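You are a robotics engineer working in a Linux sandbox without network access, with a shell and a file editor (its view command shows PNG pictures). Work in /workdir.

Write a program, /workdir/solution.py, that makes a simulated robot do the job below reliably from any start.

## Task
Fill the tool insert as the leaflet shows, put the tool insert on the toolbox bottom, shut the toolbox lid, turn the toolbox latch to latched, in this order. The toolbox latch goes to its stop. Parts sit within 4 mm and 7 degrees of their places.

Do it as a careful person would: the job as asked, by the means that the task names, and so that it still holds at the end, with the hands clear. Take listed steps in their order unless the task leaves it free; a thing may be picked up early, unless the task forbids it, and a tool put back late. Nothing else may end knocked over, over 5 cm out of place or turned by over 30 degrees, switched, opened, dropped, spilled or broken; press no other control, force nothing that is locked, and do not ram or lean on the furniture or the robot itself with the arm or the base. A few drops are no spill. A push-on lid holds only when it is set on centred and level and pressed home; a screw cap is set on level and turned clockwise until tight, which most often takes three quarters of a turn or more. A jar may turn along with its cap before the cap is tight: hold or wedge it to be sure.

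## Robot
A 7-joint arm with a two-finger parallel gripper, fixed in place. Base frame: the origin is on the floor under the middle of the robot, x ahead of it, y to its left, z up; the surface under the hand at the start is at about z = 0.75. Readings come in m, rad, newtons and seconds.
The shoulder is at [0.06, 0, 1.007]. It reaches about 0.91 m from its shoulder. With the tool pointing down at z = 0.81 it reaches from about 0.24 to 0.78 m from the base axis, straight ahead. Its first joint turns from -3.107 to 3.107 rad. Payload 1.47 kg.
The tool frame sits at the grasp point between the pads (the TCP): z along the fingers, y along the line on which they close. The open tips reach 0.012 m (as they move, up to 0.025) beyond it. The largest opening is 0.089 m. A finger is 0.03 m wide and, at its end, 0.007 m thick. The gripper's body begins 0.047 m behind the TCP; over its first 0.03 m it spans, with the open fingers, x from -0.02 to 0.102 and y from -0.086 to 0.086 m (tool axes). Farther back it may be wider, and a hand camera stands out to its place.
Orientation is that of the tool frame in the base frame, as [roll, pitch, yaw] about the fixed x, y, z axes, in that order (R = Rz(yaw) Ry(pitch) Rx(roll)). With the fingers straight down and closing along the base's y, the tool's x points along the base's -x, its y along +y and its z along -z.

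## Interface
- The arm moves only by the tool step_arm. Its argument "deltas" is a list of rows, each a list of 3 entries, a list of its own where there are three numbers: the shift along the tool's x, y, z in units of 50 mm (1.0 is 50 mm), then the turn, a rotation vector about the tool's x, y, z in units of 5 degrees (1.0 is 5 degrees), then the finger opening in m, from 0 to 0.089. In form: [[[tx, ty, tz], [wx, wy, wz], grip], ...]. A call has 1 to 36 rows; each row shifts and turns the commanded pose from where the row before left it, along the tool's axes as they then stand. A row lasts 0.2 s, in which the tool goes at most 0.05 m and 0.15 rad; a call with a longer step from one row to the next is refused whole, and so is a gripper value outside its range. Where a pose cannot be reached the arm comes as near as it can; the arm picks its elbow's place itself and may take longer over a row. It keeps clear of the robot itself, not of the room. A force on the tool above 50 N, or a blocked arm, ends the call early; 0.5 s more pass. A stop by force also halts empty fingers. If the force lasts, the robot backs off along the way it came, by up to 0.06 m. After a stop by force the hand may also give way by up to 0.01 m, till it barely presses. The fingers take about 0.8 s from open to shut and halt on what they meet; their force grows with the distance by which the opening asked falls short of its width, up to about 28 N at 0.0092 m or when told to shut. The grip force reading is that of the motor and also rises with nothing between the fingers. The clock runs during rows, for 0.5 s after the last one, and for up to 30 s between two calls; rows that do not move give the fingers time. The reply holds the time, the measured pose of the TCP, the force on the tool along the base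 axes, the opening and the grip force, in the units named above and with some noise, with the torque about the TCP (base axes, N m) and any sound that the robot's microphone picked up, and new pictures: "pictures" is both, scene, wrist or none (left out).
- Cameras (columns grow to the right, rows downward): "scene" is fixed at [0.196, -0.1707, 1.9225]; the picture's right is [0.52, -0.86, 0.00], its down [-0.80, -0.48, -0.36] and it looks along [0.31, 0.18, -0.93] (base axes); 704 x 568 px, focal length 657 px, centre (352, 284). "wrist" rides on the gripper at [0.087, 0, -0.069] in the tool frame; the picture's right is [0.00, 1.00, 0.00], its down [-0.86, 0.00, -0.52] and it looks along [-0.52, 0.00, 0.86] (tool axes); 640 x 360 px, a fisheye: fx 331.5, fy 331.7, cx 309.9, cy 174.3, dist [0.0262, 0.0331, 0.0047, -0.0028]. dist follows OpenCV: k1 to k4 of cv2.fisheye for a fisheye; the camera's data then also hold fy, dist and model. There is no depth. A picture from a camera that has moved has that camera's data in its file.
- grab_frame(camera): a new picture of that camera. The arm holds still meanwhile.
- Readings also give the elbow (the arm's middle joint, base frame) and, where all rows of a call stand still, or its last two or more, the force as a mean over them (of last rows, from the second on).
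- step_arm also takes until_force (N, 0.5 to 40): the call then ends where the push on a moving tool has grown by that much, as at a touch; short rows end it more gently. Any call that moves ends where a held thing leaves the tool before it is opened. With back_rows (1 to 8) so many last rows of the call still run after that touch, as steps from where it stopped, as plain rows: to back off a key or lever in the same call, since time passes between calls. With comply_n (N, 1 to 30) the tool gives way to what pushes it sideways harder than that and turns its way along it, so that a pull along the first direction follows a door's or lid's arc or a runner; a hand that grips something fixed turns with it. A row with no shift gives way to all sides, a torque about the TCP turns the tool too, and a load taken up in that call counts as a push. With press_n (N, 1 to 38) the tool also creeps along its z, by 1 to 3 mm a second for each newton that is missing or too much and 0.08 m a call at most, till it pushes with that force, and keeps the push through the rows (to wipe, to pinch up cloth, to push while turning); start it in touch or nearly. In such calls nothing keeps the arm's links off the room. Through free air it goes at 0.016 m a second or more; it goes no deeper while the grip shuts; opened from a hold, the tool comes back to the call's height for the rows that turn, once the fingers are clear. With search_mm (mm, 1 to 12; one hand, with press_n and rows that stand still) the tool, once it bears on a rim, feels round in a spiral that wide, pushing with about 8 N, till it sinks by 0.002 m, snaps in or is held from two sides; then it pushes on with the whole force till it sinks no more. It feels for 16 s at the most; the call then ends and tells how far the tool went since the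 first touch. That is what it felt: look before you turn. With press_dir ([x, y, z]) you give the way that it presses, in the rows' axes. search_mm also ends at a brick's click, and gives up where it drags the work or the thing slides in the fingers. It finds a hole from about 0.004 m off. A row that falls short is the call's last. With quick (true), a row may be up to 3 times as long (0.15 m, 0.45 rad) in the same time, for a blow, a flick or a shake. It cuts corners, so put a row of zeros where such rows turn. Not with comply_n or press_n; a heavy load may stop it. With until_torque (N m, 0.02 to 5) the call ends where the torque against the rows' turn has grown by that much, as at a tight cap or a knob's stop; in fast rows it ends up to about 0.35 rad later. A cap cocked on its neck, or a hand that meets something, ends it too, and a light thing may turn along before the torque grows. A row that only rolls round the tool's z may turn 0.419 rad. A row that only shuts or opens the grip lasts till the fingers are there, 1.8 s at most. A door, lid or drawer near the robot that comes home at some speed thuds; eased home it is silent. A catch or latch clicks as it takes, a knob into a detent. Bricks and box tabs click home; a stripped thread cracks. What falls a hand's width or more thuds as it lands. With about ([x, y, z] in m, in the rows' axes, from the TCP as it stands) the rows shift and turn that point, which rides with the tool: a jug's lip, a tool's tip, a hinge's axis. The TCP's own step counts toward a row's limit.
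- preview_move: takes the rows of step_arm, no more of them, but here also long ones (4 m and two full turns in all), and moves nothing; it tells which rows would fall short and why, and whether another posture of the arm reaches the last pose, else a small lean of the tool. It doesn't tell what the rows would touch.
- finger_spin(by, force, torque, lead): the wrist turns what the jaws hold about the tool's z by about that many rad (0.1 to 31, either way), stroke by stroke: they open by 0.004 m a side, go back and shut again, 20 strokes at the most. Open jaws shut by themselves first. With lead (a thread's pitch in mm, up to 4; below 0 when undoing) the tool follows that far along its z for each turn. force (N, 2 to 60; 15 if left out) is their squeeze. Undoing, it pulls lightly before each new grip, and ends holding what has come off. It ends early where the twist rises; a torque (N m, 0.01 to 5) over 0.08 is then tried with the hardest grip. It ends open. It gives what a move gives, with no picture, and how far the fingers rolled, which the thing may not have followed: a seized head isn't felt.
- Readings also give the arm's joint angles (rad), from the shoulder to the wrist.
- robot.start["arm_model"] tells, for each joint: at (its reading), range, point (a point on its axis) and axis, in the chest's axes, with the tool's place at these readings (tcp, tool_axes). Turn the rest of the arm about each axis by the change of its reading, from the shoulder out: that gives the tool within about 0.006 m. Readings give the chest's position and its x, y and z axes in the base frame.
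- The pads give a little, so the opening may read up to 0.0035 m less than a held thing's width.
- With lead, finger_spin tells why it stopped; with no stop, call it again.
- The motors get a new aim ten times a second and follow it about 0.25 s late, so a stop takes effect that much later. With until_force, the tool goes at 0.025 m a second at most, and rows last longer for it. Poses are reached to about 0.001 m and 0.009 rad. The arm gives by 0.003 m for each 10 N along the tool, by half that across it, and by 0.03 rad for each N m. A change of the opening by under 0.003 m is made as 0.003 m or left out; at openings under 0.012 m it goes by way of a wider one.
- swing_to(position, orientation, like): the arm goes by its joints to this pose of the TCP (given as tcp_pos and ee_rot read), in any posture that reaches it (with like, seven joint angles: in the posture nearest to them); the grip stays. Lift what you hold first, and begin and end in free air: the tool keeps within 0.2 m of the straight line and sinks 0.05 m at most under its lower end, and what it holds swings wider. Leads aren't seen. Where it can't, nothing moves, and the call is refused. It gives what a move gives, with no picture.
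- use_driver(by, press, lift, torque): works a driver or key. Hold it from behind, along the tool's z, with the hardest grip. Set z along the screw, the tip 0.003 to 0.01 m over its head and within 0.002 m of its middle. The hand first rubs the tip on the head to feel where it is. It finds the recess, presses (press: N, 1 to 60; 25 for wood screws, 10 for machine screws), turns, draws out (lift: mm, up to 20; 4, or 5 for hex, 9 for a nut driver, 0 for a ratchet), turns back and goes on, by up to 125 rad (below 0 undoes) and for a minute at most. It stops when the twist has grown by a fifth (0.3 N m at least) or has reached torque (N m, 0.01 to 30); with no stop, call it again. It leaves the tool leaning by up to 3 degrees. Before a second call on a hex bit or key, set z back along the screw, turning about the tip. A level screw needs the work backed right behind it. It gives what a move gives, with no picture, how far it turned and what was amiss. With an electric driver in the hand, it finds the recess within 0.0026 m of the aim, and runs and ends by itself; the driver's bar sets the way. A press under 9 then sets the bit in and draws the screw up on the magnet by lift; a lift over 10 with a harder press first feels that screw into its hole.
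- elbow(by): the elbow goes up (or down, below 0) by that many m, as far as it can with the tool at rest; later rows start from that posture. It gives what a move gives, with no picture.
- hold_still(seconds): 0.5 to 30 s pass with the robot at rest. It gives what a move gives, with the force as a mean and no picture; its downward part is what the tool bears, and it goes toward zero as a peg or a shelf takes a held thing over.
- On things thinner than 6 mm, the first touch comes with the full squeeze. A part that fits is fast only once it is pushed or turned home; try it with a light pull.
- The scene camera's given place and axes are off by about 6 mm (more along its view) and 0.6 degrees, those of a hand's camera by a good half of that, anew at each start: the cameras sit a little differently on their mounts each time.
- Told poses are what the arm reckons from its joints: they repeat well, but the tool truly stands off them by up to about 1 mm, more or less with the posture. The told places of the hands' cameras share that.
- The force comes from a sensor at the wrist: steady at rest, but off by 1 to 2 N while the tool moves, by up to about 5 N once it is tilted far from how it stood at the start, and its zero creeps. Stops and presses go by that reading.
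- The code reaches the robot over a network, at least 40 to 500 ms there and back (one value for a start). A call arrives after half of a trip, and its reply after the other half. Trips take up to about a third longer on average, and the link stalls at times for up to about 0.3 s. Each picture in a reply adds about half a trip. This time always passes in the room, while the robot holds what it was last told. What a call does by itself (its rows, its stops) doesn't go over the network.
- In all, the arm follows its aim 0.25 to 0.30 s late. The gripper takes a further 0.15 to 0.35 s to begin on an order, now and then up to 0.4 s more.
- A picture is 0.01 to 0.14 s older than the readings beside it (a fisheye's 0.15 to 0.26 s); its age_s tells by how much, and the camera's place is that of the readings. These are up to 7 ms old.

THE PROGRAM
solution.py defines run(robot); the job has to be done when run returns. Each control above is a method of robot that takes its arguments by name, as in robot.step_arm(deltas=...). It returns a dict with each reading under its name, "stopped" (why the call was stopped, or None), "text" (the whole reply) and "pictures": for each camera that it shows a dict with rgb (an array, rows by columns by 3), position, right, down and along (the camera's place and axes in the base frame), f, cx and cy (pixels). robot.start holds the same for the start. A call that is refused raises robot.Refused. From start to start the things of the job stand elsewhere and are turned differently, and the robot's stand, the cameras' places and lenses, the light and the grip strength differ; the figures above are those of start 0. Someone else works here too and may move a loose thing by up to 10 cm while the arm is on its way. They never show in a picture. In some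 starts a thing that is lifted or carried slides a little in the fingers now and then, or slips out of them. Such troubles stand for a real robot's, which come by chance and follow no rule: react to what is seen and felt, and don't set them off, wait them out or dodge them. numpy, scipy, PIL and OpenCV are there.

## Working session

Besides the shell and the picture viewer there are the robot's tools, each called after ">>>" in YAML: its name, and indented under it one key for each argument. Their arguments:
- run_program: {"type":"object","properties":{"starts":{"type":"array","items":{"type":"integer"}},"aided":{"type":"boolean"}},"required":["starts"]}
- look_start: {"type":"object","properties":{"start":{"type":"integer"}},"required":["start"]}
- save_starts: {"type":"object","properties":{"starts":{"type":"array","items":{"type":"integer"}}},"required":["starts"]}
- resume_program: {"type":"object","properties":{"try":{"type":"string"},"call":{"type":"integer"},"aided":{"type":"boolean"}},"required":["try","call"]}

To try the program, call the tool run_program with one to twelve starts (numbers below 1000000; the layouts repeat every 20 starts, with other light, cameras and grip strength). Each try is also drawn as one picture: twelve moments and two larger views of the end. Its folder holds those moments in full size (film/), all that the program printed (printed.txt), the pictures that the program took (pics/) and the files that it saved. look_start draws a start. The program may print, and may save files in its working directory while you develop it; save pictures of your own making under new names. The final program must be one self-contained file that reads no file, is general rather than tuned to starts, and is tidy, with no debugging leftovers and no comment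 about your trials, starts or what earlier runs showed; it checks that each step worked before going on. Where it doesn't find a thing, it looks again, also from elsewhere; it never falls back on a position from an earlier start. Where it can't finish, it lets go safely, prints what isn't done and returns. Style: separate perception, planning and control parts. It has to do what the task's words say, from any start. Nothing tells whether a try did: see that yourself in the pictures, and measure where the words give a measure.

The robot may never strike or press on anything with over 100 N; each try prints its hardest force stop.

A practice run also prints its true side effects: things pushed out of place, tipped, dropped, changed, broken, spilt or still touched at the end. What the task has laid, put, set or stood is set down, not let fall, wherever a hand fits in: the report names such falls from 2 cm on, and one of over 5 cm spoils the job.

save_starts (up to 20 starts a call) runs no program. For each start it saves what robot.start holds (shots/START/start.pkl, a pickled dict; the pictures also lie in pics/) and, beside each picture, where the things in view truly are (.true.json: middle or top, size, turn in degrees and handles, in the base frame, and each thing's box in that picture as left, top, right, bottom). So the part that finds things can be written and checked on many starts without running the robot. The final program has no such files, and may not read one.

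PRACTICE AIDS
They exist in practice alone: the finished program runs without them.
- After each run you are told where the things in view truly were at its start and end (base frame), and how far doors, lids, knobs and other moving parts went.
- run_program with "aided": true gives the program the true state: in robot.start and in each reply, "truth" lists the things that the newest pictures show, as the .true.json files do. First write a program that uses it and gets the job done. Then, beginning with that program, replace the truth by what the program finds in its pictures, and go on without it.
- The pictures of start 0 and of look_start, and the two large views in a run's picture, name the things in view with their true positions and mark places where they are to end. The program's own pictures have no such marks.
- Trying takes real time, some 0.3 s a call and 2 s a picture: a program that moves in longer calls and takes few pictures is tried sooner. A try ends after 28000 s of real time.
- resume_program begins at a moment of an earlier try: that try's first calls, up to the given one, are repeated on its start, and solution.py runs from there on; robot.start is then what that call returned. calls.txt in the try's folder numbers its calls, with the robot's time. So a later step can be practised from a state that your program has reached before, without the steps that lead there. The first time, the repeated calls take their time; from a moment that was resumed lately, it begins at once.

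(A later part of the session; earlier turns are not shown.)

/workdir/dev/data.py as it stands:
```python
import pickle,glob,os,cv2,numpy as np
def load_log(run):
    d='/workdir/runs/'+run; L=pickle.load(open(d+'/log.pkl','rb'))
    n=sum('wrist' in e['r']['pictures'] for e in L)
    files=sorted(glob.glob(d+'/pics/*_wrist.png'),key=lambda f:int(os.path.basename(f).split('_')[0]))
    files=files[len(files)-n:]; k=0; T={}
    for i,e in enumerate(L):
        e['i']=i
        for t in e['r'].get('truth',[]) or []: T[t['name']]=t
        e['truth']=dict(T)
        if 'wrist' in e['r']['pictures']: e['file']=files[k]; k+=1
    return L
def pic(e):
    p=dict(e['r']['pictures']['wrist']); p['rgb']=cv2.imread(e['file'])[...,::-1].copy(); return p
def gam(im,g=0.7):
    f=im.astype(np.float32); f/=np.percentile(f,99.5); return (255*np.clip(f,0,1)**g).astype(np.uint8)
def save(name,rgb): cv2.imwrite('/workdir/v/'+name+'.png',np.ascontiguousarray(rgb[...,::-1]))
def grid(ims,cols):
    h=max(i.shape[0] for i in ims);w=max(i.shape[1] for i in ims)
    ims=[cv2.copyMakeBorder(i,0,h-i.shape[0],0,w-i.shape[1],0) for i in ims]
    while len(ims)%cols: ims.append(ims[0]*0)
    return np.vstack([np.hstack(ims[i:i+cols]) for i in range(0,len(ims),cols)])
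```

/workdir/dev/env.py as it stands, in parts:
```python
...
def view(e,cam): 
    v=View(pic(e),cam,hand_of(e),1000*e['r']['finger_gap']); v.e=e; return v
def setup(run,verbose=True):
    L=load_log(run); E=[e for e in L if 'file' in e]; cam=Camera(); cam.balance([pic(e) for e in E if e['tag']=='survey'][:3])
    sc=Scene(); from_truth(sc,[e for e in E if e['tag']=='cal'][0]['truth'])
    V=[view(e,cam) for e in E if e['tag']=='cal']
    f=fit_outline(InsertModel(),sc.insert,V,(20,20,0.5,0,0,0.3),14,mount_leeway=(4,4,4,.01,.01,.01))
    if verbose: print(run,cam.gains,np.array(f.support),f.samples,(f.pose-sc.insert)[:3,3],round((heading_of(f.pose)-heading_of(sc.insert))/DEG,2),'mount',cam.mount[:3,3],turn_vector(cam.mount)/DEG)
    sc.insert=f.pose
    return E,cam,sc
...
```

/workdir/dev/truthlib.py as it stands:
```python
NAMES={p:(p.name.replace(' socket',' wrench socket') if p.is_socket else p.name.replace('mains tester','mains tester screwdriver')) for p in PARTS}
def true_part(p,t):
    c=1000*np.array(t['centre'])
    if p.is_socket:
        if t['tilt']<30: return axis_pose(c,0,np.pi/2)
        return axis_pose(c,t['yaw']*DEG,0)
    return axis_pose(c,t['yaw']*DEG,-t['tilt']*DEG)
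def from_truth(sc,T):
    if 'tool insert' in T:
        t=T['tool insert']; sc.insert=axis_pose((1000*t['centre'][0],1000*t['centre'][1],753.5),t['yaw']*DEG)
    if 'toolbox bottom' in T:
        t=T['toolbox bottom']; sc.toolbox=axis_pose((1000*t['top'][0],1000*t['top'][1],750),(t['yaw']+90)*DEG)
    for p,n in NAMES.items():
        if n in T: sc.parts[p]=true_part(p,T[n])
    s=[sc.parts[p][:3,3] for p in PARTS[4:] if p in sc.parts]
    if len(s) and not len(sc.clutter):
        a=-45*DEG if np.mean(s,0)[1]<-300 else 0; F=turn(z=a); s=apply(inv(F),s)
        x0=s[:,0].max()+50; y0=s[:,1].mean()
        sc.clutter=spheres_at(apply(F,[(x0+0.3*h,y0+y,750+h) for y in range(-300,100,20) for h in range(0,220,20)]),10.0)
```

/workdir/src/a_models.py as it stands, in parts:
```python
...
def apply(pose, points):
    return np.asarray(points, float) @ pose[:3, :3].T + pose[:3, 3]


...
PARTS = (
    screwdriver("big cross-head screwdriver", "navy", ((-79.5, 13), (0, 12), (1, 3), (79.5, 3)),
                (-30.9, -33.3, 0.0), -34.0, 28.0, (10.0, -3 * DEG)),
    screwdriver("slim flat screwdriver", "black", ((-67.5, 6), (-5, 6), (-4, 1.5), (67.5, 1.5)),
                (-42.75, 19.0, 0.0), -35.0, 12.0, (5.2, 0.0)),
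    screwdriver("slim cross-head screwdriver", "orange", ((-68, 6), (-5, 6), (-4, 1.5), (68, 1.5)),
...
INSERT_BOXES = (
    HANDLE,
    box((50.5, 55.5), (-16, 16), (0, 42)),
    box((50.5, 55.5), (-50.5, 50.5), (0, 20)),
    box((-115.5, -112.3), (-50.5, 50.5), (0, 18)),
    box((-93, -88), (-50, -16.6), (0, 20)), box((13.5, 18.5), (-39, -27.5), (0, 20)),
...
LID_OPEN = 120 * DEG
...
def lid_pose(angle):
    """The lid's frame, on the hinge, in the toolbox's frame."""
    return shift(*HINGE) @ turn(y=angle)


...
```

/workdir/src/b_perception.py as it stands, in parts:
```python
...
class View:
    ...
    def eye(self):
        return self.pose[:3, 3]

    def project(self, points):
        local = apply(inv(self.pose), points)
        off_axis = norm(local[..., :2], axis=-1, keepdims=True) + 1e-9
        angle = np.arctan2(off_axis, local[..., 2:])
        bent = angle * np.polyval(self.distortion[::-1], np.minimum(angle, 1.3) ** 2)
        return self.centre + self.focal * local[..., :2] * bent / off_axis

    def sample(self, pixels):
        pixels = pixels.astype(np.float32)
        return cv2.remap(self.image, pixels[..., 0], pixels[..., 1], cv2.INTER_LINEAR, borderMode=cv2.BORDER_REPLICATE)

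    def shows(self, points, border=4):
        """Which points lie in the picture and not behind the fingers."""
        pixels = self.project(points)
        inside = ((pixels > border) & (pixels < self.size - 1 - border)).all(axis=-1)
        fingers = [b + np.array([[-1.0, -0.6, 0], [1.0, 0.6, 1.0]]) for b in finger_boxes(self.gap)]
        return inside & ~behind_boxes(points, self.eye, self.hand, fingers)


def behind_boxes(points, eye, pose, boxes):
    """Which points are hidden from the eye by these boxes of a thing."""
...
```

View /workdir/v/a.png

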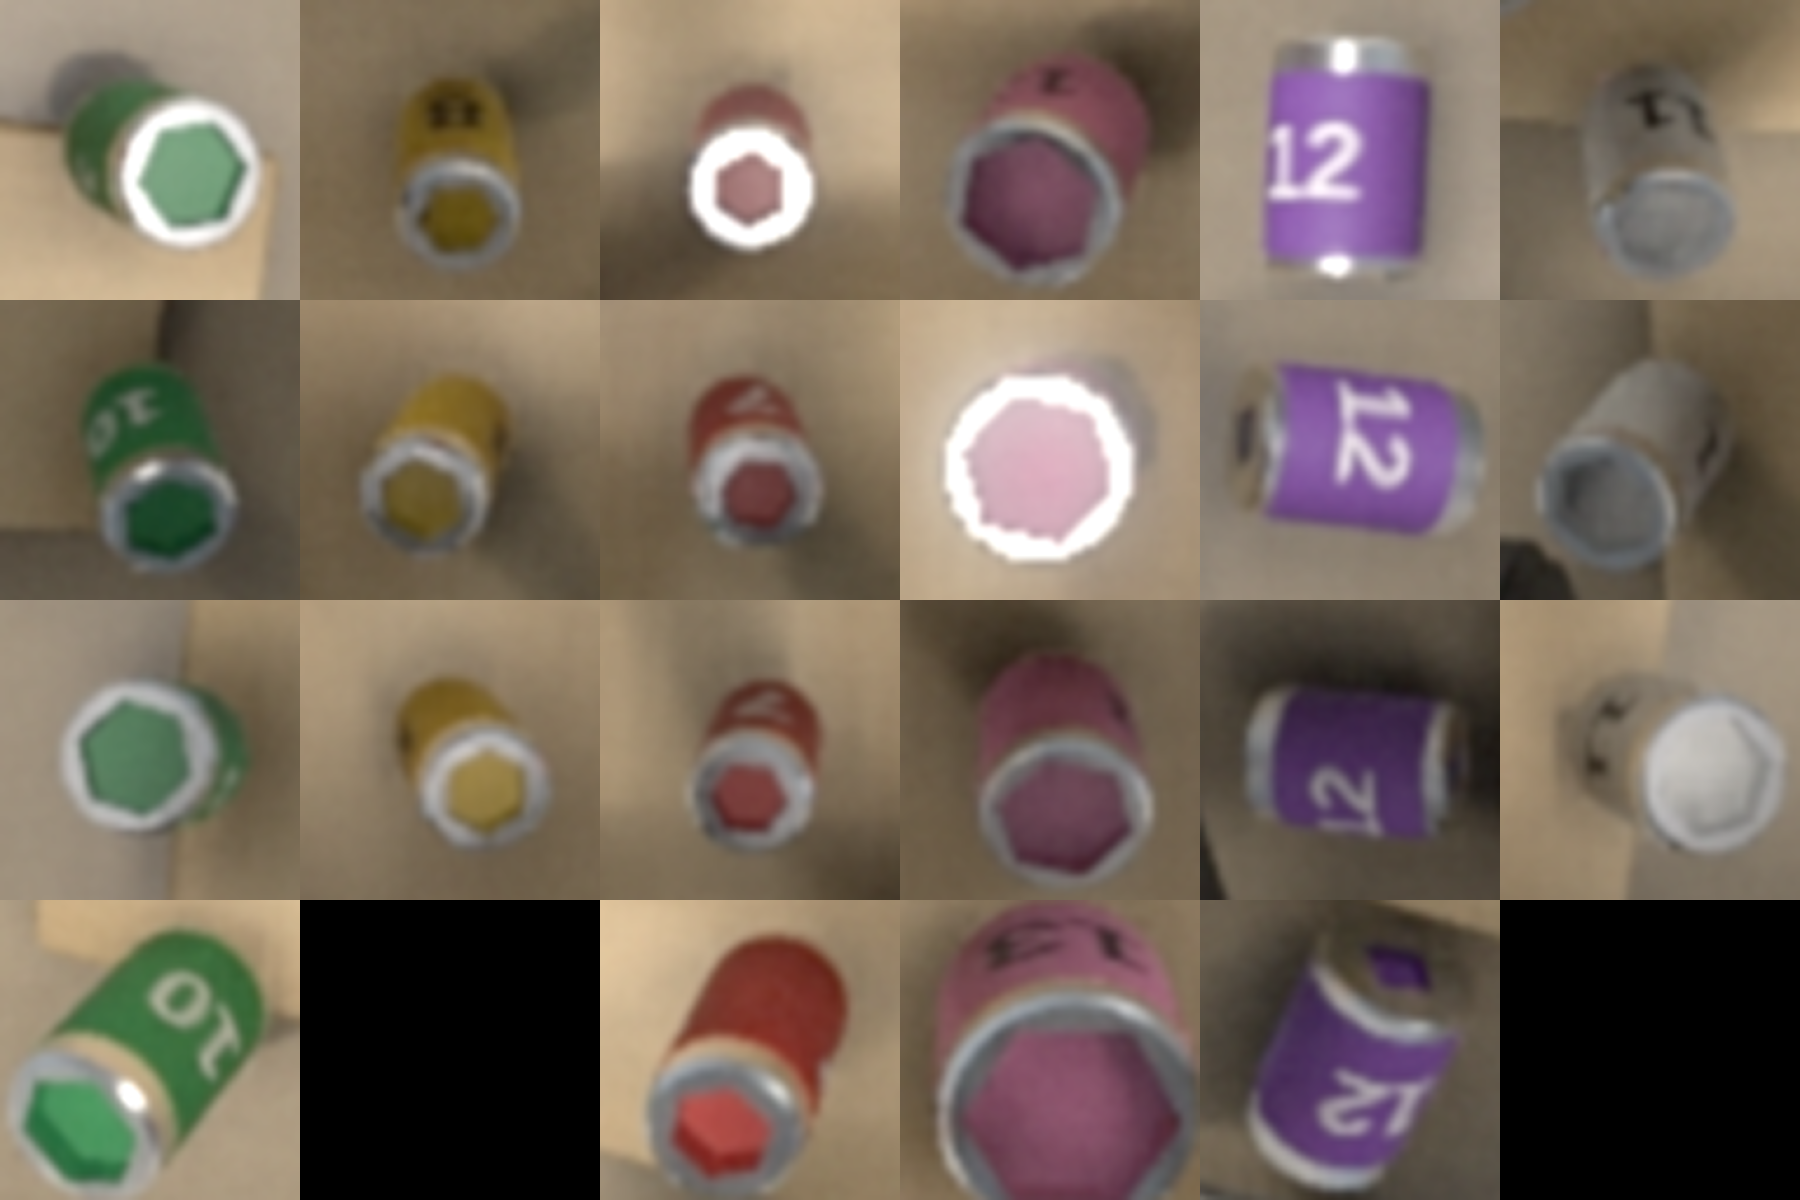

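View /workdir/v/b.png

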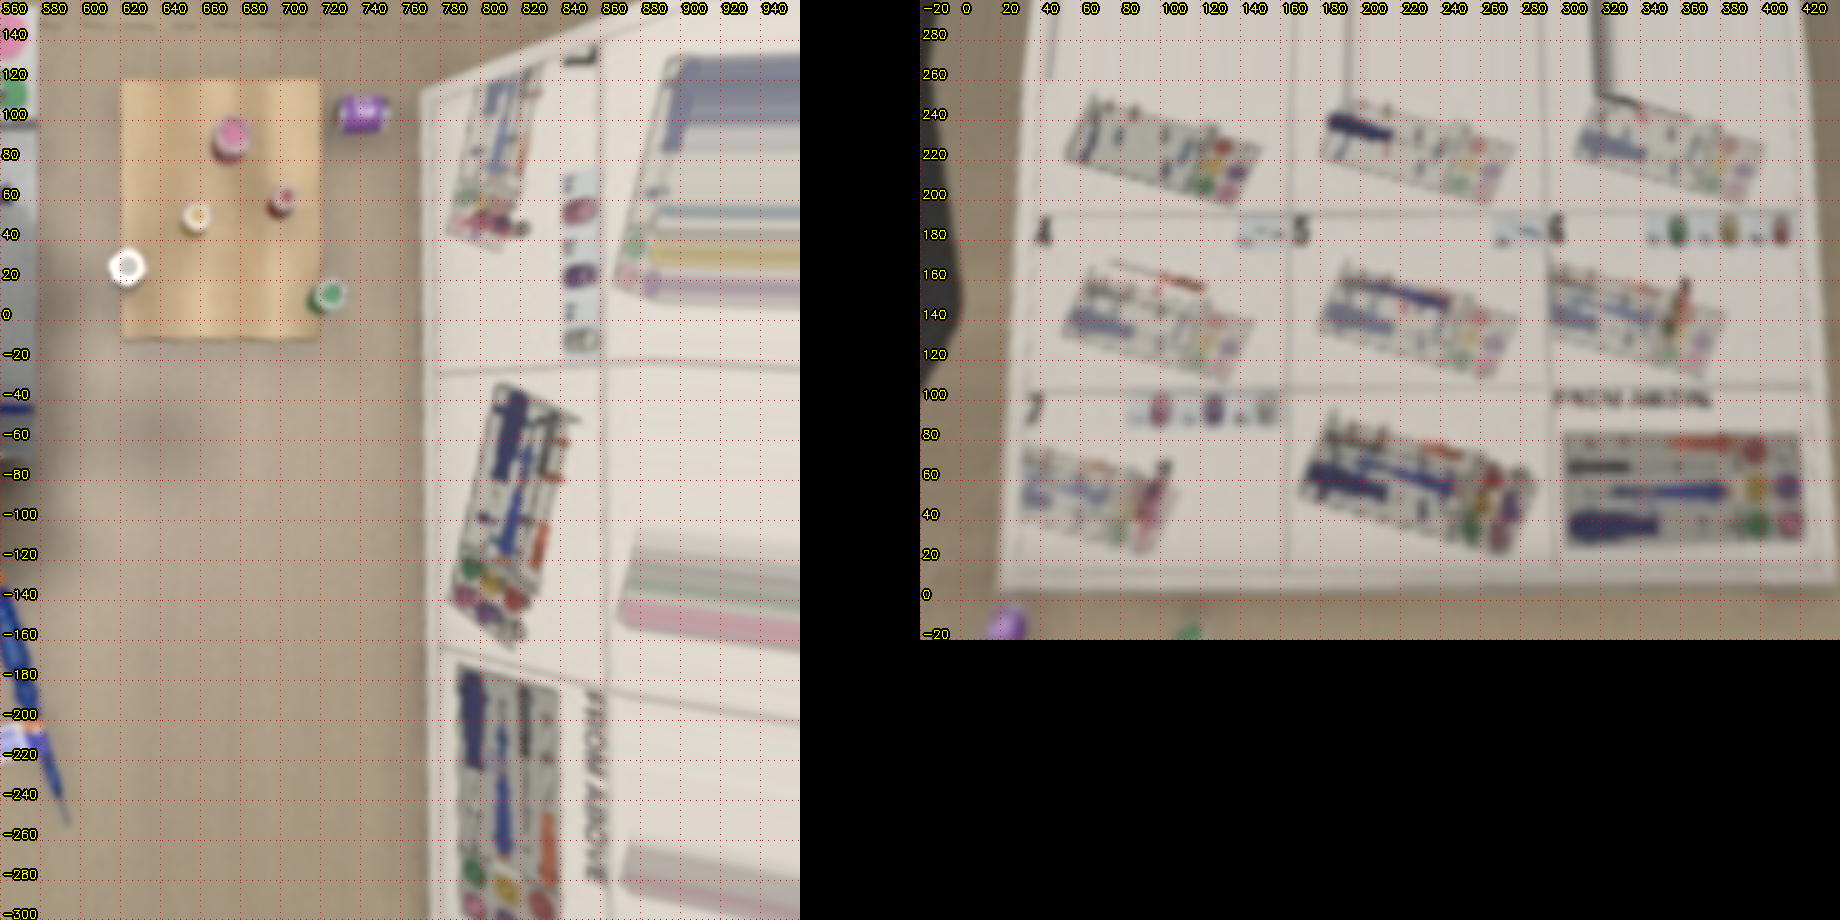

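```bash
cd /workdir/dev; cat > t2.py <<'EOF'
from env import *
S={}
def add(n,v,P,pose):
    W=apply(pose,P); W=W[v.shows(W)]
    if len(W): S.setdefault(n,[]).append(v.sample(v.project(W)[:,None])[:,0])
rng=np.random.default_rng(0)
def rnd(x,y,z,n=60): return np.c_[rng.uniform(*x,n),rng.uniform(*y,n),rng.uniform(*z,n)]
for run in ('012_start2','012_start17'):
    E,cam,sc=setup(run)
    for e in E:
        v=view(e,cam); t=e['tag']
        if t=='cal':
            for p in PARTS[4:]:
                a=rng.uniform(0,7,40); P=np.c_[p.seat[0,3]+9*np.cos(a),p.seat[1,3]+9*np.sin(a),0*a+.7]
                P=P[~behind_boxes(P,apply(inv(sc.insert),v.eye),np.eye(4),INSERT_BOXES)]
                add(p.colour+' disc',v,P,sc.insert)
            add('plate',v,rnd((-45,-15),(-45,45),(0,0)),sc.insert)
        for p in PARTS[:4]:
            if t==p.name: add(p.colour,v,rnd((-55,-25),(-3.5,3.5),(0,0)),sc.parts[p])
        if t=='mains tester': add('cap',v,rnd((-67,-64),(-3,3),(0,0)),sc.parts[PARTS[3]])
        if t=='board':
            for p in PARTS[4:]:
                add(p.colour,v,rnd((-9,-4),(-3,3),(-3,3)),sc.parts[p]); add(p.colour+' top',v,rnd((12,12),(-2,2),(-2,2)),sc.parts[p])
            if run=='012_start2': add('board',v,rnd((625,715),(-5,115),(759,759)),np.eye(4))
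        if t=='box':
            add('lid',v,rnd((-140,-90),(-120,120),(5,5)),sc.toolbox@lid_pose(LID_OPEN)); add('box',v,rnd((-50,40),(-120,120),(95,95)),sc.toolbox)
        if t=='survey':
            add('table',v,rnd((330,420),(-400,100),(750,750)),np.eye(4))
            if run=='012_start2': add('paper',v,rnd((780,800),(-250,100),(770,770)),np.eye(4))
for n,c in S.items():
    c=np.vstack(c); l=np.log(c+0.04); f=np.c_[l[:,0]-l[:,1],l[:,2]-l[:,1],l.mean(1)]
    print('%-12s'%n,np.median(c,0),'feat',np.median(f,0),'10%',np.percentile(f,10,0),'90%',np.percentile(f,90,0))
EOF
python t2.py
```

```text
012_start2 [1.02 1.   0.97] [1.   0.99 1.   0.91] 849 [-0.71  0.45  0.06] -0.25 mount [ 0.96 -1.92  3.95] [0.   0.29 0.07]
012_start17 [1.02 1.   0.99] [0.99 0.97 1.   0.92] 839 [-0.03  1.3  -0.11] 0.2 mount [-2.06 -2.68 -7.97] [-0.23  0.14  0.1 ]
table        [0.58 0.5  0.4 ] feat [ 0.12 -0.2  -0.64] 10% [ 0.1  -0.22 -1.14] 90% [ 0.13 -0.17 -0.51]
paper        [0.73 0.7  0.64] feat [ 0.04 -0.07 -0.31] 10% [ 0.01 -0.09 -1.03] 90% [ 0.05  0.04 -0.16]
green disc   [0.12 0.3  0.16] feat [-0.67 -0.45 -1.53] 10% [-0.99 -0.61 -1.87] 90% [-0.38 -0.31 -0.74]
yellow disc  [0.52 0.4  0.11] feat [ 0.21 -1.08 -1.07] 10% [ 0.19 -1.67 -1.46] 90% [ 0.24 -0.68 -0.59]
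red disc     [0.4  0.15 0.14] feat [ 0.81 -0.04 -1.41] 10% [ 0.49 -0.09 -1.88] 90% [ 1.03 -0.02 -0.69]
pink disc    [0.53 0.27 0.37] feat [ 0.58  0.27 -0.87] 10% [ 0.46  0.2  -1.09] 90% [ 0.63  0.3  -0.28]
purple disc  [0.25 0.15 0.35] feat [ 0.42  0.67 -1.3 ] 10% [ 0.23  0.38 -1.41] 90% [ 0.52  0.8  -0.65]
white disc   [0.5  0.5  0.48] feat [ 0.01 -0.03 -0.63] 10% [-0.05 -0.04 -1.14] 90% [ 0.02  0.02 -0.06]
plate        [0.72 0.71 0.69] feat [ 0.   -0.02 -0.29] 10% [-0.01 -0.03 -0.77] 90% [ 0.01 -0.01 -0.15]
navy         [0.11 0.12 0.25] feat [-0.05  0.66 -1.63] 10% [-0.1   0.41 -1.98] 90% [-0.01  0.75 -1.07]
black        [0.11 0.12 0.13] feat [-0.02  0.05 -1.83] 10% [-0.08  0.01 -2.09] 90% [ 0.01  0.09 -1.61]
orange       [0.6  0.25 0.16] feat [ 0.78 -0.41 -1.12] 10% [ 0.7  -0.51 -1.25] 90% [ 0.83 -0.3  -0.73]
blue         [0.11 0.2  0.46] feat [-0.5   0.73 -1.34] 10% [-0.7   0.5  -1.68] 90% [-0.26  1.02 -0.99]
cap          [0.56 0.28 0.14] feat [ 0.61 -0.69 -1.15] 10% [ 0.42 -1.07 -1.56] 90% [ 0.69  0.34 -0.77]
green        [0.37 0.44 0.34] feat [-0.29 -0.29 -0.8 ] 10% [-0.77 -0.57 -1.86] 90% [ 0.02 -0.04 -0.02]
green top    [0.3  0.48 0.33] feat [-0.46 -0.36 -0.91] 10% [-0.91 -0.56 -2.05] 90% [-0.37 -0.31 -0.72]
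yellow       [0.38 0.28 0.1 ] feat [ 0.27 -0.73 -1.37] 10% [ 0.06 -1.11 -1.78] 90% [ 0.31 -0.08 -0.38]
yellow top   [0.31 0.25 0.16] feat [ 0.2  -0.69 -1.34] 10% [ 0.11 -1.08 -1.67] 90% [ 0.24 -0.28 -0.53]
red          [0.59 0.46 0.44] feat [ 0.19 -0.02 -0.68] 10% [ 0.03 -0.18 -1.26] 90% [ 0.51 -0.    0.01]
red top      [0.57 0.29 0.28] feat [ 0.51 -0.02 -0.92] 10% [ 0.2  -0.04 -1.48] 90% [ 0.73 -0.   -0.23]
pink         [0.57 0.44 0.44] feat [ 0.31  0.09 -0.7 ] 10% [ 0.06 -0.1  -1.23] 90% [ 0.51  0.18 -0.21]
pink top     [0.39 0.22 0.28] feat [ 0.48  0.2  -1.12] 10% [ 0.32  0.12 -1.28] 90% [ 0.57  0.26 -0.24]
purple       [0.34 0.2  0.38] feat [ 0.36  0.49 -1.05] 10% [ 0.09  0.03 -1.81] 90% [ 0.55  0.8  -0.31]
purple top   [0.5  0.37 0.39] feat [ 0.24  0.33 -0.7 ] 10% [ 0.12 -0.18 -1.54] 90% [ 0.4   0.61 -0.58]
white        [0.37 0.34 0.3 ] feat [ 0.07 -0.11 -0.99] 10% [ 0.02 -0.2  -1.3 ] 90% [ 0.12 -0.02 -0.26]
white top    [0.35 0.34 0.33] feat [ 0.02 -0.03 -0.97] 10% [ 0.01 -0.04 -1.26] 90% [ 0.03 -0.03 -0.25]
board        [0.48 0.4  0.3 ] feat [ 0.18 -0.29 -0.86] 10% [ 0.15 -0.33 -1.24] 90% [ 0.2  -0.25 -0.41]
lid          [0.41 0.11 0.1 ] feat [ 1.13 -0.12 -1.54] 10% [ 0.96 -0.17 -2.43] 90% [ 1.31 -0.05 -1.31]
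box          [0.09 0.09 0.1 ] feat [-0.01  0.03 -1.99] 10% [-0.07 -0.   -3.04] 90% [ 0.03  0.09 -0.98]
```

```bash
cd /workdir && ls -la src dev runs v | head -150
```

```text
dev:
total 108
drwxr-xr-x  2 agent agent 4096 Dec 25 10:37 .
drwxr-xr-x 10 agent agent 4096 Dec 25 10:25 ..
-rwxr-xr-x  1 agent agent  276 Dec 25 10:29 build.sh
-rw-r--r--  1 agent agent 2123 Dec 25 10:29 c1.py
-rw-r--r--  1 agent agent 2481 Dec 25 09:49 cal1.py
-rw-r--r--  1 agent agent  272 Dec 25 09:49 cal10.npy
-rw-r--r--  1 agent agent 2232 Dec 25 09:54 cal2.py
-rw-r--r--  1 agent agent  272 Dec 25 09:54 cal9.npy
-rw-r--r--  1 agent agent 5085 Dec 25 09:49 cam.py
-rw-r--r--  1 agent agent 1154 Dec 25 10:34 data.py
-rw-r--r--  1 agent agent 1273 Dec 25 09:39 e1.py
-rw-r--r--  1 agent agent 1112 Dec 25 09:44 e2.py
-rw-r--r--  1 agent agent 1561 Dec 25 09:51 e3.py
-rw-r--r--  1 agent agent 1993 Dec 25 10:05 e4.py
-rw-r--r--  1 agent agent 1572 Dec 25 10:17 e5.py
-rw-r--r--  1 agent agent 2635 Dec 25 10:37 env.py
-rw-r--r--  1 agent agent  757 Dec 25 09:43 kin_test.py
-rw-r--r--  1 agent agent 2450 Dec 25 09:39 lib0.py
-rw-r--r--  1 agent agent 4715 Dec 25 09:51 lib1.py
-rw-r--r--  1 agent agent  626 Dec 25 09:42 mont.py
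-rw-r--r--  1 agent agent 2561 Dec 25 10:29 rec.py
-rw-r--r--  1 agent agent  762 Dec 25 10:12 t1.py
-rw-r--r--  1 agent agent 1822 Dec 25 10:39 t2.py
-rw-r--r--  1 agent agent 1367 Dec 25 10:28 tplan.py
-rw-r--r--  1 agent agent 1099 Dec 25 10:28 truthlib.py

runs:
total 56
drwxr-xr-x 14 agent agent 4096 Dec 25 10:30 .
drwxr-xr-x 10 agent agent 4096 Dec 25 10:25 ..
drwxr-xr-x  4 agent agent 4096 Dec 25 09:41 002_start10
drwxr-xr-x  4 agent agent 4096 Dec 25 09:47 003_start10
drwxr-xr-x  4 agent agent 4096 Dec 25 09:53 004_start9
drwxr-xr-x  4 agent agent 4096 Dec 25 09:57 005_start9
drwxr-xr-x  4 agent agent 4096 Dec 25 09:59 006_start9
drwxr-xr-x  4 agent agent 4096 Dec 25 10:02 007_start9
drwxr-xr-x  4 agent agent 4096 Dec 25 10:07 008_start9
drwxr-xr-x  4 agent agent 4096 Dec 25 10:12 009_start9
drwxr-xr-x  4 agent agent 4096 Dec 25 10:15 010_start9
drwxr-xr-x  4 agent agent 4096 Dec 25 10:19 011_start9
drwxr-xr-x  4 agent agent 4096 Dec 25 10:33 012_start17
drwxr-xr-x  4 agent agent 4096 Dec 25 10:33 012_start2

src:
total 48
drwxr-xr-x  2 agent agent  4096 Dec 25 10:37 .
drwxr-xr-x 10 agent agent  4096 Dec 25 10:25 ..
-rw-r--r--  1 agent agent  6779 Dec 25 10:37 a_models.py
-rw-r--r--  1 agent agent 10515 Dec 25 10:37 b_perception.py
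-rw-r--r--  1 agent agent 15767 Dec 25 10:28 c_planning.py
-rw-r--r--  1 agent agent  3077 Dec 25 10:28 d_control.py

v:
total 13556
drwxr-xr-x  2 agent agent    4096 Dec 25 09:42 .
drwxr-xr-x 10 agent agent    4096 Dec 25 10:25 ..
-rw-r--r--  1 agent agent 1498603 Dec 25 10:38 a.png
-rw-r--r--  1 agent agent 1156768 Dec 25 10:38 b.png
-rw-r--r--  1 agent agent 2417659 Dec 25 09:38 sc0.png
-rw-r--r--  1 agent agent 2152659 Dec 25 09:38 sc1.png
-rw-r--r--  1 agent agent 2092266 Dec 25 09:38 sc2.png
-rw-r--r--  1 agent agent 2220887 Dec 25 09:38 sc3.png
-rw-r--r--  1 agent agent 2321922 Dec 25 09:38 sc4.png
```

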